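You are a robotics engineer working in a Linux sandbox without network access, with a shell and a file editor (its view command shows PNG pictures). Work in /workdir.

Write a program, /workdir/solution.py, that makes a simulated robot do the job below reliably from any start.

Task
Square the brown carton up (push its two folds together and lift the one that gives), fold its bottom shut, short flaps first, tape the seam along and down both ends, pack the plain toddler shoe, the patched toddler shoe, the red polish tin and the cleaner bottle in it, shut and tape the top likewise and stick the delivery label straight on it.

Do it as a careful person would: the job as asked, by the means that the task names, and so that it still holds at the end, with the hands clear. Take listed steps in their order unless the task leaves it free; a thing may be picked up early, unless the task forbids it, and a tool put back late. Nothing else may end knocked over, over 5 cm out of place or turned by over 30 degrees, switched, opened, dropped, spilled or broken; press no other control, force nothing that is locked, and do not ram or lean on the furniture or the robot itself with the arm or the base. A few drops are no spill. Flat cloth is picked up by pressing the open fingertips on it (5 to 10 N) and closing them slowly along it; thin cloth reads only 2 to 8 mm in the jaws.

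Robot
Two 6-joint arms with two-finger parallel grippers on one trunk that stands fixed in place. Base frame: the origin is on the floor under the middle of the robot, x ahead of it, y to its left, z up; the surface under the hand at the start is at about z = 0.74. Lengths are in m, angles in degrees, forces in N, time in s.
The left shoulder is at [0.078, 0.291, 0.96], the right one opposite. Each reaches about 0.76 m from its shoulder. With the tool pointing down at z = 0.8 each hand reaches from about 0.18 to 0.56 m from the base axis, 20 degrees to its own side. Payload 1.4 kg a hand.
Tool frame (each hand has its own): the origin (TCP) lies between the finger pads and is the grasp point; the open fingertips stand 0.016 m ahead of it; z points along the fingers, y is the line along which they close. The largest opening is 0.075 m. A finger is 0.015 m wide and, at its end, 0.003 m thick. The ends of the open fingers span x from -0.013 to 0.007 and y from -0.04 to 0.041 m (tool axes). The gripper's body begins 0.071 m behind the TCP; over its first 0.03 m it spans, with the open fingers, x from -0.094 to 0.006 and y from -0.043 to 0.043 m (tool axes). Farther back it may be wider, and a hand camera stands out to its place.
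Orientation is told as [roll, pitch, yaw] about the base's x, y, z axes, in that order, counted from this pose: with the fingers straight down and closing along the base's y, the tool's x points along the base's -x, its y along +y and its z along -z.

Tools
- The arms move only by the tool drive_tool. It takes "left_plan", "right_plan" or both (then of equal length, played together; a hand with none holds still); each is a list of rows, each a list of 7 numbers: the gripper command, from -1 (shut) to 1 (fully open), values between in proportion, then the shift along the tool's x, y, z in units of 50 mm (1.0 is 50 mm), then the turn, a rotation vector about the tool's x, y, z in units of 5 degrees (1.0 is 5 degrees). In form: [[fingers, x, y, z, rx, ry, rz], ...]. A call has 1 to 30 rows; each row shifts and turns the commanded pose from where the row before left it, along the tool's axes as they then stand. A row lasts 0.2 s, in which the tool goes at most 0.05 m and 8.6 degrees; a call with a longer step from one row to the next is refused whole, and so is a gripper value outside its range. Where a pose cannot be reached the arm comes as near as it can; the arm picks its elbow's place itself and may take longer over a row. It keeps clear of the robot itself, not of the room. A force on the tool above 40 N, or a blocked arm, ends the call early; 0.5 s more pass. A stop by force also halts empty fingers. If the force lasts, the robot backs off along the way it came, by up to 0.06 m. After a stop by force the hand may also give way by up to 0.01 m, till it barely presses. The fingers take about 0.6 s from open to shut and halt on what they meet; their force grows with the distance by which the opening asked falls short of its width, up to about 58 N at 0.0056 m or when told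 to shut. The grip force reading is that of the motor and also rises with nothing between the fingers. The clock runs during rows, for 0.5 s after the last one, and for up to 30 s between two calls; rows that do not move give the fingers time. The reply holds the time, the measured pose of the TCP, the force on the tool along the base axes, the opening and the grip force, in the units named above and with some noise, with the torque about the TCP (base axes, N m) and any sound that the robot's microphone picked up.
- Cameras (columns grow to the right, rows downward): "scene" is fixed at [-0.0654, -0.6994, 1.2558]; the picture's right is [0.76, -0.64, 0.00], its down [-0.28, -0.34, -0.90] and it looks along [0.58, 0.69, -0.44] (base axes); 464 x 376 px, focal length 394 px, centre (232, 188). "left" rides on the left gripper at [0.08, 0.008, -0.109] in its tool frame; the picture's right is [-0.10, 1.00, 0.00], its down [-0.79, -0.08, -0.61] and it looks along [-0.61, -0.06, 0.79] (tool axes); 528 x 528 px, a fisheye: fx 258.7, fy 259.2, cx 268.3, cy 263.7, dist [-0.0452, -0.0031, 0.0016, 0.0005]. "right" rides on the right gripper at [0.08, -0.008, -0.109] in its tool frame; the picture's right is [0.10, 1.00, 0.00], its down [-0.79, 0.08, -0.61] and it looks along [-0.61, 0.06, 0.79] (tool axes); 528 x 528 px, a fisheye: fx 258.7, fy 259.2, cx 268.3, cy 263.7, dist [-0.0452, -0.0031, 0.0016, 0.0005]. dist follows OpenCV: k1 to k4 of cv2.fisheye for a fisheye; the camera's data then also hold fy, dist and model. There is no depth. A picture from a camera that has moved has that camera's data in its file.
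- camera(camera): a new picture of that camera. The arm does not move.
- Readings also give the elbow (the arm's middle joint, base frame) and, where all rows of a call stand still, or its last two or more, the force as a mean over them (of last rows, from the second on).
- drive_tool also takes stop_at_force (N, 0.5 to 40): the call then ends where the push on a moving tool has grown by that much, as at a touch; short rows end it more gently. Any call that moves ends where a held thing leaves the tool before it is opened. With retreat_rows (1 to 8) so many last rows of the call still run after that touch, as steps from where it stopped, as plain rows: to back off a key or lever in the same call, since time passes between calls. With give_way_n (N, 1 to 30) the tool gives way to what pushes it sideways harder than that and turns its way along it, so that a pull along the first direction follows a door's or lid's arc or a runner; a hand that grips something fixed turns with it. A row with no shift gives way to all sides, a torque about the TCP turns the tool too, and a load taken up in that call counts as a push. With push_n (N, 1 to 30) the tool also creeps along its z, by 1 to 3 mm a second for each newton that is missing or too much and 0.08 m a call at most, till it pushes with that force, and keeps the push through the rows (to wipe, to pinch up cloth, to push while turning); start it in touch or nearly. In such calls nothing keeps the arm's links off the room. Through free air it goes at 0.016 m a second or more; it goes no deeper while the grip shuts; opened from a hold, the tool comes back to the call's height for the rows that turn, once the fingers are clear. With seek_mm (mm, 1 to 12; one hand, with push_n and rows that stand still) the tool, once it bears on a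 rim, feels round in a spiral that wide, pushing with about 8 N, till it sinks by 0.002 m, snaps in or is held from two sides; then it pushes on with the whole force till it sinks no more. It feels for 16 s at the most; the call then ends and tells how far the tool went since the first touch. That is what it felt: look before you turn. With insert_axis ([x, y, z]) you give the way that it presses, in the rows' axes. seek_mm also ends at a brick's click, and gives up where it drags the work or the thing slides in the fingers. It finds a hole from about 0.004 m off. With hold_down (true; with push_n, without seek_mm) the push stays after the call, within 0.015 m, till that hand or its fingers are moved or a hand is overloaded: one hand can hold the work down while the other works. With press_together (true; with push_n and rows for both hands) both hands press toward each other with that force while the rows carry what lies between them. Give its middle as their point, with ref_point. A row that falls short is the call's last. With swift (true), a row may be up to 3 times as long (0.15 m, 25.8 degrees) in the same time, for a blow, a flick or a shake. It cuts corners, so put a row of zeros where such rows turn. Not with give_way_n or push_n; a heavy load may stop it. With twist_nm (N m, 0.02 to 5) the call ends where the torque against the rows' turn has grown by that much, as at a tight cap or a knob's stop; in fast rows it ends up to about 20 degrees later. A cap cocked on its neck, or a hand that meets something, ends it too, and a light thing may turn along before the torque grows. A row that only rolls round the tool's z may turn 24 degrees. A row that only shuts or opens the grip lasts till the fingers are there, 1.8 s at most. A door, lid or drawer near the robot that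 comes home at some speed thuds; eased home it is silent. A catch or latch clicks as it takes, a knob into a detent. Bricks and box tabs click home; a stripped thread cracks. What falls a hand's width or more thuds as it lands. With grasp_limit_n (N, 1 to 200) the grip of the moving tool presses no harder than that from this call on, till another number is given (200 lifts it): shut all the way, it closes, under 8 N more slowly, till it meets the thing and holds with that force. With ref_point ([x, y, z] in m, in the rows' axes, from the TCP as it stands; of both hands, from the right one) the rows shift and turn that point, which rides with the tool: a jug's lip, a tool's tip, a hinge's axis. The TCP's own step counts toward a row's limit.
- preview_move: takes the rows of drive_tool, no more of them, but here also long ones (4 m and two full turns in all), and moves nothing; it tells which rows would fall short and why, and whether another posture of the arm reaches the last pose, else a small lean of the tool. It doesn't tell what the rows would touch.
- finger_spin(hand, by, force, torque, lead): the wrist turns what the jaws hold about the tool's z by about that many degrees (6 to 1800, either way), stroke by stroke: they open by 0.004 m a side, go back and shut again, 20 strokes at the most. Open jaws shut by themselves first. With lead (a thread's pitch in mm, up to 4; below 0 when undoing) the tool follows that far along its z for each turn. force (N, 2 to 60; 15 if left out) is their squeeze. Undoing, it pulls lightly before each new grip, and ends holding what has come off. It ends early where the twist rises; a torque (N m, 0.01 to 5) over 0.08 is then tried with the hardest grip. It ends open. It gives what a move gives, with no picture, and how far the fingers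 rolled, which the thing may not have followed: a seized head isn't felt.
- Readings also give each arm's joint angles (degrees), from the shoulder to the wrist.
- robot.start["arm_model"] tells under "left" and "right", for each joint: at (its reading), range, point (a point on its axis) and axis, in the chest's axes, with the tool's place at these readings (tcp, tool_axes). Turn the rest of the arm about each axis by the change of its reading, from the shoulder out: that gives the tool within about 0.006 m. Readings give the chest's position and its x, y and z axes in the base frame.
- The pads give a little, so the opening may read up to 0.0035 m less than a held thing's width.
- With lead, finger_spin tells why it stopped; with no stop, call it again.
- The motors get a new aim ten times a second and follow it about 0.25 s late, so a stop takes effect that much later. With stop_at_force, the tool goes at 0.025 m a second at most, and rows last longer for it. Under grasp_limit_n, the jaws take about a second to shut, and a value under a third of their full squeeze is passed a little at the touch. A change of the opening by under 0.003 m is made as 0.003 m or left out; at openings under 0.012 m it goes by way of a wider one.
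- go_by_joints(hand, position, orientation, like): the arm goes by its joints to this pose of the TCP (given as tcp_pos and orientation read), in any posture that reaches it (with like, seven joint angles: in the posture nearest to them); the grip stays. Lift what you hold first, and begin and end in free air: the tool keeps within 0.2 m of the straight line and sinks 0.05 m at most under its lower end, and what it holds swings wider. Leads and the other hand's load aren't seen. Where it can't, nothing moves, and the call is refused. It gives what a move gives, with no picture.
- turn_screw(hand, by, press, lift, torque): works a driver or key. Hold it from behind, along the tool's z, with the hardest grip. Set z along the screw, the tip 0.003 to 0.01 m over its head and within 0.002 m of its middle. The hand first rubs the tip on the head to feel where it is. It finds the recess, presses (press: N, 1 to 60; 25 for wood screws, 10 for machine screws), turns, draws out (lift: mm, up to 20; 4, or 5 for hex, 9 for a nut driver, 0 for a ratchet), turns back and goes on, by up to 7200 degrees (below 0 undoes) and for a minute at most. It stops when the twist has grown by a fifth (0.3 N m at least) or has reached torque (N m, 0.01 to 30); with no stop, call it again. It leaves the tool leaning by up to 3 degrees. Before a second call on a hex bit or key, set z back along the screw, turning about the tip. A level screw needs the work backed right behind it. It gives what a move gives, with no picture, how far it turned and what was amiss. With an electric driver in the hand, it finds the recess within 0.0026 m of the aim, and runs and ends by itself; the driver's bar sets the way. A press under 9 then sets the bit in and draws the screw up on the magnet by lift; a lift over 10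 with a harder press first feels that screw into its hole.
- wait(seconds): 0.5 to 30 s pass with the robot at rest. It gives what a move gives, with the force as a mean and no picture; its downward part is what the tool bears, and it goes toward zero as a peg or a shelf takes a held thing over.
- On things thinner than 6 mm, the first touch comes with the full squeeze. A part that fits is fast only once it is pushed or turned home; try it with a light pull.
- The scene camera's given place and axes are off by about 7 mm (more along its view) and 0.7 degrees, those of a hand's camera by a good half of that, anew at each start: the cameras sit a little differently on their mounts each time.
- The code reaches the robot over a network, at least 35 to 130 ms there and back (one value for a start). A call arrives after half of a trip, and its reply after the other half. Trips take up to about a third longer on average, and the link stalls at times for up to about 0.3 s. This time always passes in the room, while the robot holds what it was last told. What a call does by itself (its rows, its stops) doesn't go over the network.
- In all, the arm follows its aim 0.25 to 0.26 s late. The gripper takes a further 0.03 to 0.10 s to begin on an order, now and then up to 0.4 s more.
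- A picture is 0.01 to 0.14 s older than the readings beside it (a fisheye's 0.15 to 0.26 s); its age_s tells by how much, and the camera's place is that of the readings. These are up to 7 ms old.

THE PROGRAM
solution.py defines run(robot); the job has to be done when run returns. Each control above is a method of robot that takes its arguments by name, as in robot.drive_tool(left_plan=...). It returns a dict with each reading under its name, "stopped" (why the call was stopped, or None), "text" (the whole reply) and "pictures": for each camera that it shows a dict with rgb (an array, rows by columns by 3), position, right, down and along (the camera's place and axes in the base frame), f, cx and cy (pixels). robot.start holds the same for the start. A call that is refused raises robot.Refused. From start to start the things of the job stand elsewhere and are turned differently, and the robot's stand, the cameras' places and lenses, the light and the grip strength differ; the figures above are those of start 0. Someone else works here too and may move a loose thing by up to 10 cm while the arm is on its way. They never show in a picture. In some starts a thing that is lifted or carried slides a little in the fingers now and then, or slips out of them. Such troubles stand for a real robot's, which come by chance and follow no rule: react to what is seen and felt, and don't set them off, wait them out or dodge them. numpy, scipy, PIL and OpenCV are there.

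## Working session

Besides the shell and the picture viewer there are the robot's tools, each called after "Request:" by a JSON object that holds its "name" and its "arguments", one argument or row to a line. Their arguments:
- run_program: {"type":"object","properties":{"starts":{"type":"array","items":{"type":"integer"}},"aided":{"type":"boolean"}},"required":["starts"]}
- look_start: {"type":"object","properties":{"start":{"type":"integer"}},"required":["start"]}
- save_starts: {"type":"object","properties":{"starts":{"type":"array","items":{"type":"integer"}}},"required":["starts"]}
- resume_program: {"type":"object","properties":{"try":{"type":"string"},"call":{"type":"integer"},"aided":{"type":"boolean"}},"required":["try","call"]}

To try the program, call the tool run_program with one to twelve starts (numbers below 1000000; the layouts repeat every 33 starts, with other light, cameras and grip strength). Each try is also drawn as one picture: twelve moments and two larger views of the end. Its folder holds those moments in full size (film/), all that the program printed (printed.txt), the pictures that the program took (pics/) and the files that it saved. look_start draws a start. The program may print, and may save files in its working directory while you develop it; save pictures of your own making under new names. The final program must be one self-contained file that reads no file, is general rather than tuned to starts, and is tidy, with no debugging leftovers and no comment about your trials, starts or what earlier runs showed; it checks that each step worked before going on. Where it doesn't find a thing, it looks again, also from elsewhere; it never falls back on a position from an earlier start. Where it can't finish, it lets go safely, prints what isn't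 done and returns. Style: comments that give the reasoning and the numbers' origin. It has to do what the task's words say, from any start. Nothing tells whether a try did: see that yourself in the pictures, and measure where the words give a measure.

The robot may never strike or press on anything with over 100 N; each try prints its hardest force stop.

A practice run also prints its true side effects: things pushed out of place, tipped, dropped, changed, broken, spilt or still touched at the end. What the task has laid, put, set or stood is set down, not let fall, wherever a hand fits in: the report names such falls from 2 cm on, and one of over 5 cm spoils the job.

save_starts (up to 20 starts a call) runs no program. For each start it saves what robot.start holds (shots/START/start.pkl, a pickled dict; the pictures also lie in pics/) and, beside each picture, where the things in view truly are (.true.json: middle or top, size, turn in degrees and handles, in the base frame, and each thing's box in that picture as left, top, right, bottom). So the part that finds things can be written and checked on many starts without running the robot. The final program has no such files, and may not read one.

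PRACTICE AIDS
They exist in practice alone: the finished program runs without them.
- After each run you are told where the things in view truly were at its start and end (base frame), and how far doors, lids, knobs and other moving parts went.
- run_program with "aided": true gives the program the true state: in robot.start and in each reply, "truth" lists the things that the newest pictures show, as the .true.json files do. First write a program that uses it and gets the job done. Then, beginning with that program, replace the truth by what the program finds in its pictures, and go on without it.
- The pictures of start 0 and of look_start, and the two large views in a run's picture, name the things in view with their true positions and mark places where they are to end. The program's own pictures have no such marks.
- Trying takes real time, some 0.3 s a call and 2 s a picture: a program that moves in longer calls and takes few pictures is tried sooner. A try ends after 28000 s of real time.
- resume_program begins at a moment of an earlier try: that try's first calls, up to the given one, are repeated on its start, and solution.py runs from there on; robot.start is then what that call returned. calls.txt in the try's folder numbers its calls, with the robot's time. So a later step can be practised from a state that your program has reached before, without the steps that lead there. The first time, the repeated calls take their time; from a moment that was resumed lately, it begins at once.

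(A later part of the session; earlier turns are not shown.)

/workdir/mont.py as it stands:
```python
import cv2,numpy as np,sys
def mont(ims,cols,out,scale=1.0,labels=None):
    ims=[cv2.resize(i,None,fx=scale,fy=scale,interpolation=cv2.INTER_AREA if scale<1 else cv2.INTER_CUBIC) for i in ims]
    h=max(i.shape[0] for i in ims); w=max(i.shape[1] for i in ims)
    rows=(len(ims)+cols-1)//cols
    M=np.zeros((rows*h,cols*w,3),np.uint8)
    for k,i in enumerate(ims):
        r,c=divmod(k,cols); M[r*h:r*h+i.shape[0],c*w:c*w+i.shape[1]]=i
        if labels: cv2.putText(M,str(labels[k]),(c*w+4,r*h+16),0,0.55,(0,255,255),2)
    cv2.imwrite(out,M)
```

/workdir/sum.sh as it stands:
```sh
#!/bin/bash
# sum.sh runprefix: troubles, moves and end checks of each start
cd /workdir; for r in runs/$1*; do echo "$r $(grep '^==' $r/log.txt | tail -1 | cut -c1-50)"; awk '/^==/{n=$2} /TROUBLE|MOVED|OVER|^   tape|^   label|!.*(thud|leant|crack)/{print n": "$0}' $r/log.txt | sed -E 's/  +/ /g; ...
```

```bash
cd /workdir && ./sum.sh 119 | cut -c1-220 | head -70; cat t_cal.py | head -60; cat off.py | head -60
```

```text
runs/119_start102 == 28 take the hands away  call 722 t1347 cpu48
4: OVER right joint 3 2.2 [ .43 -.162 .905]
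4: OVER right joint 3 3.3 [ .431 -.149 .898]
10: tape 4 11 {'rip': 17, 'snap': 1} True 
16: TROUBLE no way is found to grip the tin | best < take < pack
23: tape 4 11 {'rip': 17, 'snap': 1} True 
26: label 
runs/119_start112 == 28 take the hands away  call 374 t530 cpu80
0: TROUBLE too few marks on the table to calibrate by | calibrate < survey
0: TROUBLE too few marks on the table to calibrate by | calibrate < survey
0: TROUBLE too few marks on the table to calibrate by | calibrate < survey
0: TROUBLE too few marks on the table to calibrate by | calibrate < survey
0: TROUBLE too few marks on the table to calibrate by | calibrate < survey
0: TROUBLE too few marks on the table to calibrate by | calibrate < survey
runs/119_start118 == 28 take the hands away  call 637 t1216 cpu50
10: tape 4 11 {'rip': 17, 'snap': 1} True 
23: tape 4 11 {'rip': 17, 'snap': 1} True 
26: label 
runs/119_start90 == 28 take the hands away  call 737 t1348 cpu48
4: TROUBLE the fingertips have slipped off a fold | square_up
10: tape 4 11 {'rip': 17, 'snap': 1} True 
23: tape 4 11 {'rip': 17, 'snap': 1} True 
26: label 
runs/119_start91 == 28 take the hands away  call 676 t1265 cpu48
10: tape 4 11 {'rip': 17, 'snap': 1} True 
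23: tape 4 11 {'rip': 17, 'snap': 1} True 
26: label 
runs/119_start92 == 28 take the hands away  call 675 t1279 cpu49
10: tape 4 11 {'rip': 17, 'snap': 1} True 
23: tape 4 11 {'rip': 17, 'snap': 1} True 
26: label 
runs/119_start93 == 28 take the hands away  call 691 t1324 cpu49
10: tape 4 11 {'rip': 17, 'snap': 1} True 
23: tape 4 11 {'rip': 17, 'snap': 1} True 
26: label 
runs/119_start94 == 28 take the hands away  call 676 t1270 cpu46
10: tape 4 11 {'rip': 17, 'snap': 1} True 
23: tape 4 11 {'rip': 17, 'snap': 1} True 
26: label 
runs/119_start95 == 28 take the hands away  call 663 t1249 cpu48
10: tape 4 11 {'rip': 17, 'snap': 1} True 
23: tape 4 11 {'rip': 17, 'snap': 1} True 
26: label 
runs/119_start96 == 28 take the hands away  call 281 t446 cpu30
5: TROUBLE a move was stopped: a row fell short | _play < move < travel < stand_up
6: TROUBLE the short flaps jam | fold_short
6: TROUBLE the short flaps jam | fold_short
6: TROUBLE no way is found to reach the short flaps | best < fold_short
6: TROUBLE no way is found to reach the short flaps | best < fold_short
6: TROUBLE no way is found to reach the short flaps | best < fold_short
6: TROUBLE no way is found to reach the short flaps | best < fold_short
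runs/119_start97 == 28 take the hands away  call 698 t1359 cpu46
10: tape 4 11 {'rip': 17, 'snap': 1} True 
23: tape 4 11 {'rip': 17, 'snap': 1} True 
26: label 
runs/119_start98 == 28 take the hands away  call 688 t1271 cpu47
10: tape 4 11 {'rip': 17, 'snap': 1} True 
23: tape 4 11 {'rip': 17, 'snap': 1} True 
26: label 
exec(open('off.py').read())
for s in (7,13,15,19,21,31):
    out,truth,st=survey(s); t=time.time()
    rd=lambda r,h: Pose(r[h+'_tcp_pos'],from_rpy(r[h+'_orientation']))
    mounts={h: rd(st,h).inverse()@Picture(st['pictures'][h]).pose for h in HANDS}
    shots=[(h,joints_for(h,rd(r,h)),Picture(d)) for h,d,r,_ in [(h,st['pictures'][h],st,0) for h in HANDS]+[o for i,o in enumerate(out[:18]) if i not in (8,17)]]
    arms=calibrate(shots,mounts); print(s,round(time.time()-t,1))
    pickle.dump(([(h,q,p.pose.p,p.pose.r) for h,q,p in shots],arms),open(f'v/cal{s}.pkl','wb'))
import pickle,glob,time,sys
for f in sorted(glob.glob('/workdir/fin/[a-g]_*.py')): exec(compile(open(f).read(),f,'exec'))
np.set_printoptions(precision=3,suppress=True,linewidth=200)
def log(*a): print(*a)
from mont import mont
def survey(s, run='068'):
    out,truth=pickle.load(open(f'runs/{run}_start{s}/survey.pkl','rb')); st=pickle.load(open(f'shots/{s}/start.pkl','rb'))
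    return out,truth,st
def calibrated(s):
    out,truth,st=survey(s); S,arms=pickle.load(open(f'v/cal{s}.pkl','rb'))
    D=[st['pictures'][h] for h in HANDS]+[o[1] for i,o in enumerate(out[:18]) if i not in (8,17)]
    shots=[]
    for (h,q,p,r),d in zip(S,D):
        P=Picture(d); P.pose=Pose(p,r); shots.append((h,q,P))
    return shots,arms,None,truth
def prepared(s):
    shots,off,m,T=calibrated(s)
    for h in HANDS:
        t=table_tint([p for hh,q,p in shots if hh==h])
        for hh,q,p in shots:
            if hh==h: sort_colours(p,t,hand_balls(h,off[h].pose(q),.075))
    return shots,off,m,T
def overlay(p,parts,centre,radius,size=260):
    v=View(p,centre,radius,lambda x:1); im=cv2.remap(p.rgb,v.at[...,0],v.at[...,1],cv2.INTER_CUBIC)[:,:,::-1].copy()
    k=size/im.shape[0]; im=cv2.resize(im,(size,size),interpolation=cv2.INTER_CUBIC)
    for (solids,_),col in zip(parts,[(0,255,255),(255,0,255),(255,255,0)]):
        for c in cv2.findContours(v.outline(solids),cv2.RETR_LIST,cv2.CHAIN_APPROX_NONE)[0]: cv2.polylines(im,[((c+.5)*k-.5).round().astype(np.int32)],True,col,1)
    return im
def truths(T):
    R={}
    for n in ('plain toddler shoe','patched toddler shoe','red polish tin','cleaner bottle','delivery label'): R[n]=vec(*T[n]['centre'][:2],T[n]['yaw']+90)
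    t=T['red tape gun']; R['gun']=vec(*t['handles'][0][:2],t['yaw'])
    c=T['inside']; e=vec(*cs(c['yaw'])); f=vec(-e[1],e[0]); R['flat']=vec(*(np.array(c['top'][:2])+0.049*f+0.085*e),c['yaw'])
    return R
```

```bash
cd /workdir && cat fin/b_cam.py fin/f_see.py
```

```text
class Picture:
    """A hand camera's fisheye picture with its lens and pose: maps between pixels and places."""

    def __init__(self, data):
        self.rgb = np.asarray(data["rgb"])
        u, _, vt = np.linalg.svd(np.column_stack([data["right"], data["down"], data["along"]]))
        self.pose = Pose(data["position"], u @ vt)
        self.f = vec(data["f"], data["fy"])
        self.c = vec(data["cx"], data["cy"]) - 0.5  # the pixels' middles lie on whole numbers here
        self.angles = np.linspace(0, 1.6, 400)
        self.radii = self.angles * (1 + sum(k * self.angles ** (2 * i + 2) for i, k in enumerate(data["dist"])))

    def pixels(self, points):
        q = self.pose.local(points)
        out = np.maximum(np.hypot(q[..., :1], q[..., 1:2]), 1e-12)
        return q[..., :2] / out * np.interp(np.arctan2(out, q[..., 2:]), self.angles, self.radii) * self.f + self.c

    def rays(self, pixels):
        q = (np.asarray(pixels, float) - self.c) / self.f
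        out = np.maximum(np.hypot(q[..., :1], q[..., 1:]), 1e-12)
        angle = np.interp(out, self.radii, self.angles)
        return np.concatenate([q / out * np.sin(angle), np.cos(angle)], axis=-1) @ self.pose.r.T

    def sample(self, image, points):
        """The values of an image of this picture's size where the points show in it."""
        at = self.pixels(points).astype(np.float32)
        return cv2.remap(image, at[..., 0], at[..., 1], cv2.INTER_LINEAR)


def table_tint(pictures):
    return np.median(np.vstack([tints(picture)[is_teal(picture)] for picture in pictures]), axis=0)


def sort_colours(picture, table, arms):
    """Gives the picture its map of colours, told from the table's own tint; the robot's arms count as none.

    From the table's tint, greys lie at (0.33, 0), card at (0.52, -0.28), red at (1.2, -0.05) and the
    bottle's cap at (-0.3, -0.55); the limits lie between these.
    """
    u, v = np.moveaxis(tints(picture) - table, -1, 0)
    light = cv2.GaussianBlur(picture.rgb[..., 1].astype(np.float32), (0, 0), 0.7)
    hidden = np.zeros(u.shape, np.uint8)
    away = np.linalg.norm(arms[:, :3] - picture.pose.p, axis=1)
    ahead = (picture.pose.local(arms[:, :3])[:, 2] > 0.2 * away) & (away > 2 * arms[:, 3])
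    for at, size in zip(picture.pixels(arms[ahead, :3]), (arms[ahead, 3] + 0.005) / away[ahead] * picture.f[0]):
        cv2.circle(hidden, tuple(at.astype(int).tolist()), int(1.1 * size), 1, -1)
    lit = picture.rgb.max(axis=-1) > 20
    teal = lit & (u < 0.17) & (abs(v + 0.02) < 0.13)
    red = lit & (u > 0.65) & (v > 0.06 - 0.3 * u)
    brown = lit & (u > 0.36) & (v < -0.17) & ~red
    green = lit & (u < 0.12) & (v < -0.22)
    bare = np.median(light[teal]) if teal.any() else 100
    grey = (abs(u - 0.33) < 0.14) & (abs(v) < 0.17)
    white = grey & (light > 1.35 * bare) & (hidden == 0)
    dark = (light < 1.1 * bare) & (light > 8) & (hidden == 0)
    # Scuffed paint lies on the line from the table's tint toward (0.33, -0.1).
    paint = ndimage.binary_opening(lit & (u < 0.25) & (abs(v + 0.3 * np.maximum(u, 0)) < 0.06) & (hidden == 0), np.ones((3, 3)))
    picture.colours = {"teal": teal, "paint": paint, "red": red, "brown": brown, "green": green, "white": white, "paper": white,
                       "grey": lit & grey, "dark": dark, "rest": lit & ~red, "shown": (hidden == 0) & (light > 8)}


# The room's walls are brown and white, too: these colours tell of the carton and the label only where the table is behind.
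ONLY_OVER_TABLE = {"brown", "paper", "grey"}


class View:
    """One place of a picture as a pinhole camera would see it, so that straight edges are straight."""

    HALF = 110  # pixels

    def __init__(self, picture, centre, radius, table):
        ray = centre - picture.pose.p
        self.picture, self.pose = picture, Pose(picture.pose.p, tool_axes(ray, picture.pose.r[:, 0]))
        self.f = self.HALF / math.tan(math.asin(min(radius / np.linalg.norm(ray), 0.88)))
        across = (np.arange(2 * self.HALF + 1) - self.HALF) / self.f
        x, y = np.meshgrid(across, across)
        rays = np.stack([x, y, np.ones_like(x)], axis=-1) @ self.pose.r.T
        self.at = picture.pixels(self.pose.p + rays).astype(np.float32)
        self.over_table = table(self.pose.p + rays * (TABLE_Z - self.pose.p[2]) / np.minimum(rays[..., 2:], -1e-3))
        self.maps = {}

    def worth(self, weights):
        """What each pixel tells for a part whose colours count by these weights."""
        if weights not in self.maps:
            self.maps[weights] = sum(weight * (self.over_table if name in ONLY_OVER_TABLE else 1) * cv2.remap(
                self.picture.colours[name].astype(np.float32), self.at[..., 0], self.at[..., 1], cv2.INTER_LINEAR)
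                for name, weight in weights).astype(np.float32)
        return self.maps[weights]

    def outline(self, solids):
        mask = np.zeros(self.at.shape[:2], np.uint8)
        for corners in solids:
            q = self.pose.local(corners)
            at = np.clip(q[:, :2] / np.maximum(q[:, 2:], 0.01) * self.f + self.HALF, -3000, 3000)
            cv2.fillConvexPoly(mask, cv2.convexHull(np.round(16 * at).astype(np.int32)), 1, shift=4)
        return mask

    def score(self, parts, hiding=False):
        """With `hiding`, the first part is the whole outline, and of the others the nearer ones hide the farther."""
        total, covered = 0.0, np.uint8(0)
        if hiding:
            parts = sorted(parts[1:], key=lambda part: np.linalg.norm(part[0][0].mean(axis=0) - self.pose.p))
        for solids, weights in parts:
            mask = self.outline(solids) & ~covered
            covered = covered | mask if hiding else covered
            total += cv2.mean(self.worth(weights), mask)[0] * cv2.countNonZero(mask)
        return total


def climb(score, start, steps, halvings):
    """Compass search: it copes with a score that counts whole pixels."""
    x, best, steps = np.array(start, float), score(start), np.array(steps, float)
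    for _ in range(halvings):
        for _ in range(12):
            before = x
            for move in np.diag(steps)[steps > 0]:
                for sign in (1, -1):
                    value = score(x + sign * move)
                    if value > best:
                        x, best = x + sign * move, value
                        break
            if before is x:
                break
            value = score(2 * x - before)
            if value > best:
                x, best = 2 * x - before, value
        steps /= 2
    return x, best


def cuboid(xs, ys, zs):
    return np.array(list(itertools.product(xs, ys, zs)), float)


def drum(x, y, radius, zs):
    return np.array([(x + radius * cs(a)[0], y + radius * cs(a)[1], z) for a in range(0, 360, 20) for z in zs])


def mirrored(points):
    return np.array([(x, side * y, z) for x, y, z in points for side in (1, -1)])


def level(x, y, turn):
    return Pose((x, y, TABLE_Z), rot_z(turn))


def counts(**weights):
    return tuple(weights.items())


# A thing, in its own frame (on the table, under its middle); all sizes were measured in the pictures.
# looks: parts, each a list of convex solids and the weights that the colours count by inside their outline.
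# spot: the colour, place and size of the patch by which it is first spotted; turns: those to try; sure: the least
# agreement. bulk: boxes round it, each its middle and half its size. lie: its frame's pose when it has fallen over.
# hiding: whether its parts hide one another (see View.score).
Thing = collections.namedtuple("Thing", "looks spot turns sure bulk lie hiding", defaults=(Pose((0, 0, 0)), False))
SHOE = Thing([([mirrored([(-0.072, 0.008, 0.003), (-0.058, 0.021, 0.003), (0.025, 0.0275, 0.003), (0.055, 0.024, 0.003),
                          (0.072, 0.009, 0.005), (0.06, 0.014, 0.018), (0.025, 0.018, 0.026), (-0.005, 0.006, 0.04),
                          (-0.055, 0.017, 0.039), (-0.068, 0.006, 0.042)])], counts(red=1, teal=-1)),
              # The opening, which is not red, tells the heel from the toe.
              ([mirrored([(-0.06, 0.005, 0.039), (-0.048, 0.012, 0.037), (-0.025, 0.012, 0.035)])], counts(red=-2))],
             ("red", (0, 0, 0.025), 0.06), range(0, 360, 45), 0.36, [((0, 0, 0.021), (0.072, 0.028, 0.021))])
TIN = Thing([([drum(0, 0, 0.029, (0, 0.024))], counts(red=2, teal=-1)), ([drum(0, 0, 0.04, (0, 0.024))], counts(red=-1))],
            ("red", (0, 0, 0.02), 0.05), (0,), 0.5, [((0, 0, 0.012), (0.029, 0.029, 0.012))])
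BOTTLE = Thing([([drum(0, 0, 0.019, (0, 0.058))], counts(white=0.3, green=0.3, teal=-0.6)),
                ([drum(0, 0, 0.012, (0.072, 0.089))], counts(green=2, teal=-1))],
               ("green", (0, 0, 0.082), 0.025), (0,), 0.3, [((0, 0, 0.0445), (0.019, 0.019, 0.0445))])
# The label lies on its feeder with its free end (-x) toward the robot.
FEEDER_TOP = 0.075
LABEL = Thing([([cuboid((-0.057, 0.057), (-0.038, 0.038), (FEEDER_TOP,))], counts(paper=1.6, dark=-0.7)),
               ([cuboid((-0.07, 0.072), (-0.053, 0.053), (FEEDER_TOP,))], counts(paper=-0.6))],
              ("white", (0.027, 0, FEEDER_TOP), 0.09), (-40, 0, 40), 0.4, [((0.027, 0, 0.037), (0.06, 0.06, 0.037))])
# The tape gun lies on its steel plate; its frame is under the handle, with x toward the nose.
ROLL = vec(0.125, 0.026, 0.029)
HANDLE, HUB = cuboid((-0.0595, 0.07), (-0.011, 0.011), (0.012, 0.046)), drum(*ROLL[:2], 0.038, (0.056,))
ROLLS = [drum(*ROLL[:2], 0.055, (0.006, 0.054)), drum(0.235, -0.035, 0.0125, (0.004, 0.054))]
PLATE = np.array([(0.05, -0.019, 0), (0.05, 0.036, 0), (0.155, 0.036, 0), (0.232, -0.03, 0), (0.23, -0.042, 0)])
GUN = Thing([([HANDLE, HUB], counts(red=1, teal=-1)), (ROLLS, counts(teal=-1))], ("red", (0.125, 0.026, 0.05), 0.06), range(-60, 121, 30), 0.55,
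            [((0.005, 0, 0.029), (0.065, 0.012, 0.018)), (ROLL, (0.05, 0.055, 0.029)), ((0.21, -0.025, 0.029), (0.038, 0.023, 0.029))])
# The flat carton, with x along its walls to the robot's right. Its bottom flaps face the robot.
FLAT = Thing([([cuboid((-0.206, 0.206), (-0.1405, 0.1405), (0, 0.008))], counts(brown=1, teal=-1))],
             ("brown", (0, 0, 0.005), 0.25), (-120, -90, -60), 0.6, [((0, 0, 0.007), (0.207, 0.141, 0.007))])
THINGS = {"gun": GUN, "carton": FLAT, "label": LABEL, "plain shoe": SHOE, "patched shoe": SHOE, "tin": TIN, "bottle": BOTTLE}
GOODS = ("plain shoe", "patched shoe", "tin", "bottle")


def fallen(thing, roll, pitch, height):
    """The thing rolled and pitched about the point 29 mm over its origin, which comes to lie at a height."""
    lie = Pose(height * UP, rot(vec(0, 1, 0), -pitch) @ rot(vec(1, 0, 0), roll)) @ Pose(-0.029 * UP)
    return thing._replace(turns=range(0, 360, 30), lie=lie)


def only(colour):
    return counts(**{"teal": -1, "red": -1, "brown": -1, "grey": -1, colour: 1})


# How things may lie after a fall. The gun: on its plate, the other way up, or on either edge.
GUN_PARTS = [([HANDLE], only("red")), ([HUB], only("red")), ([HUB - 0.052 * UP], only("red")), (ROLLS[:1], only("brown")),
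             (ROLLS[1:], counts(dark=1, teal=-2)), ([PLATE], only("grey"))]
ANY_GUN = GUN._replace(looks=[([HANDLE, PLATE, *ROLLS], only("brown")), *GUN_PARTS], spot=("red", (0, 0, 0.029), 0.04), sure=0.5, hiding=True)
FALLEN = {"gun": [fallen(ANY_GUN, *lie) for lie in ((0, 0, 0.029), (180, 4, 0.021), (90, 7, 0.018), (-90, 21, 0.032))],
          "bottle": [BOTTLE, fallen(BOTTLE, 0, 90, 0.019)]}


def placed_looks(looks, pose):
    return [([pose.at(solid) for solid in solids], weights) for solids, weights in looks]


def bulk_blocks(thing, pose):
    return [(pose @ Pose(middle), np.array(half)) for middle, half in thing.bulk]


def bulk_balls(thing, pose):
    return np.vstack([block_balls(*block) for block in bulk_blocks(thing, pose)])


# The squared carton: creases 240 by 170 mm apart, walls 111 mm high, long flaps 85 and short ones 79 mm, board 4 mm.
# Its frame lies amid the walls, with x along the long walls (to the robot's left) and y toward the robot.
LONG, SHORT, WALL, FLAP = 0.12, 0.085, 0.0555, 0.085
OUTSIDE = vec(0.124, 0.089)
OPEN, HALF_SHUT, SHUT = "open", "short flaps in", "shut"


class Carton:
    """The squared carton: where it is, whether it lies on a long wall, and how its two ends are."""

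    def __init__(self, place, lying, lower, upper, shear=None):
        if shear is None:  # the shut bottom holds the walls 2 degrees off square
            shear = -2.0 if lower == SHUT else 2.0 if upper == SHUT else 0.0
        self.place, self.lying, self.lower, self.upper, self.shear = np.array(place, float), lying, lower, upper, shear
        self.below, self.above = (WALL + (0.0025 if end == SHUT else FLAP + 0.001) for end in (lower, upper))

    def frame(self):
        """On the table under the walls' middle."""
        return level(*self.place)

    def walls(self):
        """The walls' frame. When it lies, its upper end faces the robot."""
        if self.lying:
            return self.frame() @ Pose((0, 0, 0.004 + SHORT * cs(self.shear)[0]), rot(vec(1, 0, 0), -90))
        return self.frame() @ Pose((0, 0, self.below))

    def height(self):
        return self.below + self.above

    def block(self):
        half = vec(OUTSIDE[0] + abs(SHORT * cs(self.shear)[1]), OUTSIDE[1], self.height() / 2)
        return self.walls() @ Pose((0, 0, (self.above - self.below) / 2)), half

    def looks(self):
        def plate(xs, ys, zs):
            corners = cuboid(xs, ys, zs)
            return corners + np.outer(corners[:, 1], (-cs(self.shear)[1], cs(self.shear)[0] - 1, 0))
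        x, y = OUTSIDE
        ends = [-self.below + 0.006 * (self.lower == OPEN), self.above - 0.006 if self.upper == OPEN else WALL]
        solids = [plate((0.001 - LONG, LONG - 0.001), (side * y, side * SHORT), (-self.below, self.above)) for side in (1, -1)]
        solids += [plate((side * x, side * LONG), (0.002 - SHORT, SHORT - 0.002), ends) for side in (1, -1)]
        solids += [plate((-LONG, LONG), (-y, y), (z,)) for z, end in ((-self.below, self.lower), (self.above, self.upper)) if end == SHUT]
        if self.upper == HALF_SHUT:
            solids += [plate((side * x, side * 0.043), (-SHORT, SHORT), (WALL,)) for side in (1, -1)]
        # Card that shows round the outline counts against it.
        round_it = plate((-x - 0.03, x + 0.03), (-y - 0.03, y + 0.03), (-self.below - 0.03, self.above + 0.03))
        return placed_looks([(solids, counts(brown=2, teal=-1, white=-1)), ([round_it], counts(brown=-1))], self.walls())

    def at(self, x):
        """The same carton at other numbers: its place, and its shear if there is a fourth."""
        return Carton(x[:3], self.lying, self.lower, self.upper, *x[3:])


def fit(pictures, model, guess, steps, table, leeway=0.03, most=3, halvings=6, hiding=False):
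    """Moves a model till it covers its colours best, in the pictures that show the place best.

    Returns its numbers and how well they agree: 1 where all of its outline has the right colour.
    """
    corners = np.vstack(model(guess)[0][0])
    centre = (corners.min(axis=0) + corners.max(axis=0)) / 2
    radius = max(np.linalg.norm(solid - centre, axis=1).max() for solids, _ in model(guess) for solid in solids) + leeway

    def shows(picture):
        at = picture.pixels(np.vstack([corners, centre]))
        inside = np.linalg.norm(at - picture.c, axis=1) < 250
        column, row = np.clip(at.astype(int), 0, np.array(picture.rgb.shape[:2]) - 1).T
        ray = centre - picture.pose.p
        return np.mean(inside & picture.colours["shown"][row, column]) ** 2 * -ray[2] / (ray @ ray)

    views = [View(picture, centre, radius, table) for picture in sorted(pictures, key=shows)[-most:] if shows(picture) > 0.1]
    if not views:
        return np.array(guess, float), 0.0
    areas = []  # what can't be told does not count against the model, up to half of it
    for view in views:
        solids, weights = model(guess)[0]
        mask, told = view.outline(solids), view.worth(counts(shown=1)) * (view.over_table if ONLY_OVER_TABLE & dict(weights).keys() else 1)
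        areas.append(max(cv2.countNonZero(mask), 1) * max(0.5, cv2.mean(told, mask)[0]))

    def score(x):
        parts = model(x)
        return np.mean([view.score(parts, hiding) / area for view, area in zip(views, areas)])

    return climb(score, guess, steps, halvings)


def spots(pictures, colour, height, size):
    """Places where most pictures show a patch of a colour at this height, the likeliest first."""
    grid = table_grid(0.005) + height * UP
    votes, seen = 0.0, 0.5
    for picture in pictures:
        near = np.linalg.norm(grid - picture.pose.p, axis=-1) < 0.65
        shown = near * picture.sample(picture.colours["shown"].astype(np.float32), grid)
        votes, seen = votes + shown * picture.sample(picture.colours[colour].astype(np.float32), grid), seen + shown
    share = ndimage.gaussian_filter(votes / seen, size / 0.015) - ndimage.gaussian_filter(votes / seen, size / 0.006)
    peaks = (share == ndimage.maximum_filter(share, int(size / 0.005) | 1)) & (share > 0.05)
    return grid[peaks][np.argsort(-share[peaks])]
```

```bash
cd /workdir && cat fin/g_scene.py; ls runs/119_start112 runs/119_start112/pics | head -30; cat runs/119_start112/pics/002_left.json
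```

```text
# Views for the first look round: the place looked at (x, y), from how far, how steeply down, swung by how much off
# the line from the shoulder, and rolled by how much. They cover the table, and differ enough in every joint to
# tell the arms' errors apart.
SURVEY = {"left": [(0.35, 0.25, 0.34, 85, 25, -40), (0.5, 0.15, 0.28, 85, 50, -40), (0.6, 0.05, 0.34, 40, 50, 0),
                   (0.45, -0.1, 0.4, 40, 50, -40), (0.4, 0.1, 0.4, 40, -25, -40), (0.35, 0.1, 0.28, 85, -50, 0),
                   (0.55, -0.1, 0.34, 60, -50, 40), (0.55, 0.2, 0.34, 60, -50, 40), (0.56, 0.3, 0.3, 60, 25, 0)],
          "right": [(0.6, -0.05, 0.34, 40, 50, 0), (0.4, -0.55, 0.34, 40, 50, 0), (0.6, -0.55, 0.4, 40, 25, -40),
                    (0.5, -0.5, 0.28, 85, 50, -40), (0.35, -0.5, 0.4, 60, 25, 40), (0.45, -0.15, 0.28, 72, -25, 0),
                    (0.6, -0.35, 0.4, 40, -50, 40), (0.45, -0.4, 0.4, 40, -25, -40)]}
CELL = 0.005  # of the table's map


def view_pose(hand, target, distance, down, swing, roll=0.0):
    """The hand's pose whose camera has the target 14 degrees above its picture's middle, clear of the fingers."""
    out = rot_z(swing) @ unit((target - arm_base(hand)) * vec(1, 1, 0))
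    ray = out * cs(down)[0] - UP * cs(down)[1]
    c, s = cs(down - 14 + 37.6)  # the camera looks 37.6 degrees off the fingers' line
    r = rot(ray, roll) @ tool_axes(out * c - UP * s, -out * s - UP * c)
    return Pose(target - distance * ray - r @ vec(0.08, 0.008 * SIDE[hand], -0.109), r)


def wall_at(y):
    return Pose((0.5, y + 0.5, 1)), vec(2, 0.5, 1)


class Scene:
    """What the hands' cameras have found out about the table and the things on it."""

    def __init__(self, rig):
        self.rig, self.places, self.tint = rig, {}, {}
        self.shapes, self.dropped = dict(THINGS), set()  # how each thing lies, and which have fallen unseen
        self.carton = None  # once it is squared
        self.outcomes = []  # while it is being turned over: how it may lie if it is dropped
        self.free = np.ones(table_grid(CELL).shape[:2], bool)  # table without clutter
        self.edge, self.back = 0.0, MAP_X[1]  # the table's near edge, and the foot of the instruction card
        self.ends = MAP_Y  # the table's right and left end
        self.held = {h: None for h in HANDS}  # a thing's name and the grip on it
        self.home = self.rest = None  # where the gun was found, and where it lies meanwhile
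        self.room = None  # that the work on the carton takes, as balls
        self.jammed = False  # whether a long flap has barred the short ones
        self.hold = None  # where the carton was when the left hand took hold of its flaps

    def spot(self, x, y, turn, from_edge, from_end=0.0):
        """A work place. With no turn given it points at the left shoulder."""
        x, y = max(x, self.edge + from_edge), max(y, self.ends[0] + from_end)
        return level(x, y, heading(arm_base("left") - vec(x, y, 0)) if turn is None else turn)

    def on_table(self, points):
        cells = np.round((points[..., :2] - (MAP_X[0], MAP_Y[0])) / CELL).astype(int)
        inside = np.clip(cells, 0, np.array(self.free.shape) - 1)
        return self.free[inside[..., 0], inside[..., 1]] & np.all(cells == inside, axis=-1)

    def survey(self):
        rig, shots, arms = self.rig, [], []
        rig.blocks["unseen things"] = (Pose((0.5, 0, TABLE_Z)), vec(1, 1, 0.095))
        rig.blocks["wall"] = wall_at(0.41)  # it can be no nearer than the robot's stand lets it
        rig.blocks["unseen back"] = (Pose((0.9, 0, TABLE_Z)), vec(0.22, 1, 0.4))

        def shoot(hand):
            picture = rig.picture(hand)
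            shots.append((hand, rig.joints(hand), picture))
            arms.append(np.vstack([rig.balls(h) for h in HANDS]))

        for h in HANDS:
            shoot(h)
        rig.park(*HANDS)
        for h in HANDS:
            for x, y, *how in SURVEY[h]:
                with contextlib.suppress(Trouble):  # one view less does no harm
                    rig.travel(h, view_pose(h, vec(x, y, TABLE_Z), *how))
                    shoot(h)
            rig.park(h)
        rig.arms = calibrate(shots, {h: rig.arms[h].mount for h in HANDS})
        self.tint = {h: table_tint([picture for hand, _, picture in shots if hand == h]) for h in HANDS}
        pictures = [picture for _, _, picture in shots]
        for (h, _, picture), balls in zip(shots, arms):
            sort_colours(picture, self.tint[h], balls)
        self.map_table(pictures)
        del rig.blocks["unseen things"], rig.blocks["unseen back"]

    def map_table(self, pictures):
        """The table is where any picture shows its paint; what else stands on it is clutter to keep clear of."""
        grid, blocks = table_grid(CELL), self.rig.blocks
        x, y = grid[..., 0], grid[..., 1]
        bare = np.any([picture.sample(picture.colours["paint"].astype(np.uint8), grid)
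                       * (np.linalg.norm(grid - picture.pose.p, axis=-1) < 0.75) for picture in pictures], axis=0)
        bare = ndimage.binary_opening(ndimage.binary_closing(bare, np.ones((4, 4))), np.ones((3, 3)))
        columns = np.flatnonzero(bare.sum(axis=0) > 15)
        self.edge, self.ends = np.median(x[bare[:, columns].argmax(axis=0), 0]), y[0, columns[[0, -1]]]
        self.free = (x >= self.edge) & (x <= x[bare.sum(axis=1) > 30].max()) & (y >= self.ends[0]) & (y <= self.ends[1])
        clutter = self.free & ~bare
        blocks["wall"] = wall_at(max(self.ends[1] + 0.045, 0.41))  # it stands 6 cm from the table's left end

        def find(*names):
            for name in names:
                for block, half in bulk_blocks(THINGS[name], self.locate(name, "left" if names[0] == "label" else "right", pictures)):
                    # A thing also hides the table beside it, the more the higher it is.
                    clutter[np.all(abs(block.local(grid)[..., :2]) < half[:2] + 0.012 + 2 * half[2], axis=-1)] = False

        # The instruction card is the one wide thing behind the carton. It leans back by 30 degrees.
        find("gun", "carton")
        wide = ndimage.binary_opening(clutter & (abs(y + 0.17) < 0.3) & (x > self.edge + 0.3), np.ones((4, 30)))
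        if wide.any():
            self.back = x[wide].min()
            low, high = np.percentile(y[wide & (x < self.back + 0.08)], (0, 100))
            foot = Pose((self.back, (low + high) / 2, TABLE_Z), rot(vec(0, 1, 0), 29))
            blocks["instructions"] = (foot @ Pose((0.1, 0, 0.1)), vec(0.1, (high - low) / 2, 0.23))
            self.free &= (x < self.back) | (y < low) | (y > high)
            log("   card", self.back.round(3), round(low, 2), round(high, 2))
        find("label", *GOODS)
        # The patch is a tan cap on the toe.
        shoes, toe = [self.places[name] for name in GOODS[:2]], cuboid((0.054, 0.06, 0.066), (-0.006, 0, 0.006), (0.018,))
        shoes.sort(key=lambda at: sum(p.sample(np.float32(p.colours["brown"]), level(*at).at(toe)[None]).sum() for p in pictures))
        for name, place in zip(GOODS, shoes):
            self.put(name, place)
        pieces, count = ndimage.label(ndimage.binary_opening(clutter & self.free, np.ones((7, 7))))
        for n in range(1, count + 1):
            middle, size, turn = cv2.minAreaRect(grid[pieces == n][:, :2].astype(np.float32))
            blocks[f"clutter {n}"] = (level(*middle, turn), vec(size[0] / 2 + 0.005, size[1] / 2 + 0.005, 0.11))
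            log("   clutter", np.round(middle, 2), np.round(size, 2))
        self.free &= ~ndimage.binary_dilation(pieces > 0, iterations=2)
        log("   edge", self.edge.round(3), "ends", self.ends)

    def look(self, hand):
        picture = self.rig.picture(hand)
        sort_colours(picture, self.tint[hand], np.vstack([self.rig.balls(h) for h in HANDS]))
        return picture

    def views(self, hand, target, distance, down):
        """Pictures of a place, one after the other, each from a new side."""
        rig, used = self.rig, []
        options = itertools.product((1, 1.2, 1.45, 1.7, 2.1), (0, -12, 12, -24, -34), (0, 25, -25, 50, -50))
        for farther, steeper, swing in sorted(options, key=lambda o: 60 * o[0] + abs(o[1]) + 0.4 * abs(o[2])):
            pose = view_pose(hand, target, distance * farther, down + steeper, swing)
            if margin(hand, pose) < 5 or any(np.linalg.norm(pose.p - p) < 0.1 for p in used):
                continue
            balls = rig.balls(hand, pose)
            if min(rig.room(balls), gap_between(balls, rig.balls(OTHER[hand]))) > 0.03:
                used.append(pose.p)
                try:
                    rig.travel(hand, pose)
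                except Trouble:
                    continue
                yield self.look(hand)

    def put(self, name, place, shape=None):
        self.places[name], self.shapes[name] = vec(place[0], place[1], wrap(place[2])), shape or THINGS[name]
        for i, block in enumerate(bulk_blocks(THINGS[name], self.at(name))):
            self.rig.blocks[f"{name} {i}"] = block

    def at(self, name):
        return level(*self.places[name]) @ self.shapes[name].lie

    def upright(self, name):
        return self.shapes[name].lie.r[2, 2] > 0.9

    def remove(self, name):
        """The thing has left the table, or is about to."""
        self.rig.blocks = {key: block for key, block in self.rig.blocks.items() if not key.startswith(name)}

    def search(self, name, pictures):
        """Looks for a thing in the pictures: first where it was, then all over. Notes its place if it is found."""
        others = [block for key, block in self.rig.blocks.items() if key.startswith(tuple(THINGS)) and not key.startswith(name)]

        def possible(at):  # the goods and the label lie on the carton's left; far right there is red clutter
            return (self.on_table(at) and (name in ("gun", "carton") or at[1] > (-0.5 if name in self.dropped else -0.3))
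                    and all(np.any(abs(block.local(at)[:2]) > half[:2]) for block, half in others))

        def fitted(shape, guess, **how):
            steps = vec(shape.spot[2] / 5, shape.spot[2] / 5, 10 * (len(shape.turns) > 1))
            place, agrees = fit(pictures, lambda x: placed_looks(shape.looks, level(*x) @ shape.lie), guess, steps, self.on_table,
                                hiding=shape.hiding, **how)
            return agrees * (not shape.hiding or possible((level(*place) @ shape.lie).at(ROLL))), place, shape

        def anywhere(shape):
            colour, patch, size = shape.spot[0], shape.lie.at(shape.spot[1]), shape.spot[2]
            seen = [at[:2] for at in spots(pictures, colour, patch[2], size) if possible(at)]
            tries = [fitted(shape, (*(at - (rot_z(turn) @ patch)[:2]), turn), leeway=0.05, halvings=3) for at in seen[:8] for turn in shape.turns]
            return fitted(shape, max(tries, key=lambda t: t[0])[1]) if tries else (0, None, shape)

        shape = THINGS[name] if self.upright(name) else self.shapes[name]
        if name in self.dropped:
            agrees, place, shape = max(map(anywhere, FALLEN.get(name, [shape])), key=lambda t: t[0])
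        else:
            agrees, place, _ = fitted(shape, self.places[name]) if name in self.places else (0, None, shape)
            if agrees < shape.sure or np.linalg.norm((place - self.places[name])[:2]) > 0.015:
                agrees, place, _ = max(anywhere(shape), (agrees, place, shape), key=lambda t: t[0])
        if len(pictures) < 6: keep(name, pictures, self.places.get(name), place)  # dev
        log("   search", name, compare(name, place), "q%.2f" % agrees, "" if shape.lie.r[2, 2] > 0.9 else shape.lie.r[2].round(1))
        if agrees >= shape.sure:
            self.put(name, place, shape)
            self.dropped.discard(name)
        return agrees >= shape.sure

    def locate(self, name, hand, pictures=()):
        """Finds a thing in the pictures, or else in new ones: of where it was, then of the whole table."""
        def more():
            if name in self.places:
                distance = 0.15 + 1.2 * THINGS[name].spot[2] + 0.12 * (name in self.dropped)
                yield from itertools.islice(self.views(hand, self.at(name).at(THINGS[name].spot[1]) * (1, 1, 0) + TABLE_Z * UP, distance, 68), 2)
            for h in (hand, OTHER[hand]):
                self.rig.park(OTHER[h])
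                for x, y in ((0.4, 0.0), (0.6, 0.05), (0.55, 0.3 * SIDE[h]), (0.35, 0.3 * SIDE[h]), (0.45, 0.55 * SIDE[h])):
                    yield from itertools.islice(self.views(h, vec(x, y - 0.1 * (h == "right"), TABLE_Z), 0.32, 60), 1)

        if not (pictures and self.search(name, pictures)):
            pictures = []
            for picture in more():
                pictures.append(picture)
                if len(pictures) > (name in self.dropped) and self.search(name, pictures):  # it takes two to tell how it lies
                    break
            else:
                raise Trouble(f"the {name} is not to be seen")
            if len(pictures) > 2:
                self.rig.park(OTHER[hand])
        return self.at(name)

    def known(self, name, hand):
        """Where a thing lies; one that has fallen is looked for first."""
        return self.locate(name, hand) if name in self.dropped else self.at(name)

    def set_carton(self, carton):
        self.remove("carton")
        self.carton, self.rig.blocks["carton"] = carton, carton.block()

    def carton_pictures(self, *hands):
        """Two pictures of the carton, low enough to show where it meets the table."""
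        pictures = []
        for h in hands:
            pictures += itertools.islice(self.views(h, self.carton.block()[0].p - 0.03 * UP, 0.36, 45), 2 // len(hands))
        return pictures

    def fit_carton(self, pictures, carton, shear_step=0.0):
        x = (*carton.place, carton.shear)
        for steps in ((0.02, 0.02, 6, 0), (0.006, 0.006, 2, shear_step)):
            x, agrees = fit(pictures, lambda x: carton.at(x).looks(), x, steps, self.on_table, leeway=0.04, most=4, halvings=4)
        return carton.at(x), agrees

    def locate_carton(self, *hands, shear_step=0.0):
        """Fits the carton where it should be; failing that, from guesses all round and with new pictures."""
        pictures = self.carton_pictures(*hands)
        carton, agrees = max((self.fit_carton(pictures, c, shear_step) for c in (self.carton, *self.outcomes)), key=lambda f: f[1])
        for _ in range(2):
            if agrees < 0.8:
                guesses = itertools.product((-0.07, 0, 0.07), (-0.07, 0, 0.07), (-25, 0, 25))
                carton, agrees = max((self.fit_carton(pictures, carton.at(carton.place + by), shear_step) for by in guesses), key=lambda f: f[1])
                self.set_carton(carton)
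                pictures = self.carton_pictures(*hands)
                carton, agrees = self.fit_carton(pictures, carton, shear_step)
        self.set_carton(carton)
        keep("carton", pictures, carton, vec(*carton.place, carton.shear))  # dev
        log("   carton", compare("box", carton), "shear %.0f q%.2f" % (carton.shear, agrees))
        if agrees < 0.8:
            raise Trouble("the carton does not look as it should")
        self.outcomes = []
        return carton
runs/119_start112:
calls.txt
film
film.png
log.txt
pics
printed.txt
solution.py
states.pkl

runs/119_start112/pics:
000_left.json
000_left.png
000_right.json
000_right.png
000_scene.json
000_scene.png
002_left.json
002_left.png
004_right.json
004_right.png
010_left.json
010_left.png
014_left.json
014_left.png
017_left.json
017_left.png
021_left.json
021_left.png
025_left.json
{"position": [0.191, 0.0432, 1.1117], "right": [0.1041, 0.9946, 0.001], "down": [0.7828, -0.0826, 0.6168], "along": [0.6136, -0.0634, -0.7871], "f": 258.7, "cx": 268.3, "cy": 263.7, "fy": 259.2, "dist": [-0.0452, -0.0031, 0.0016, 0.0005], "model": "fisheye", "age_s": 0.21}
```

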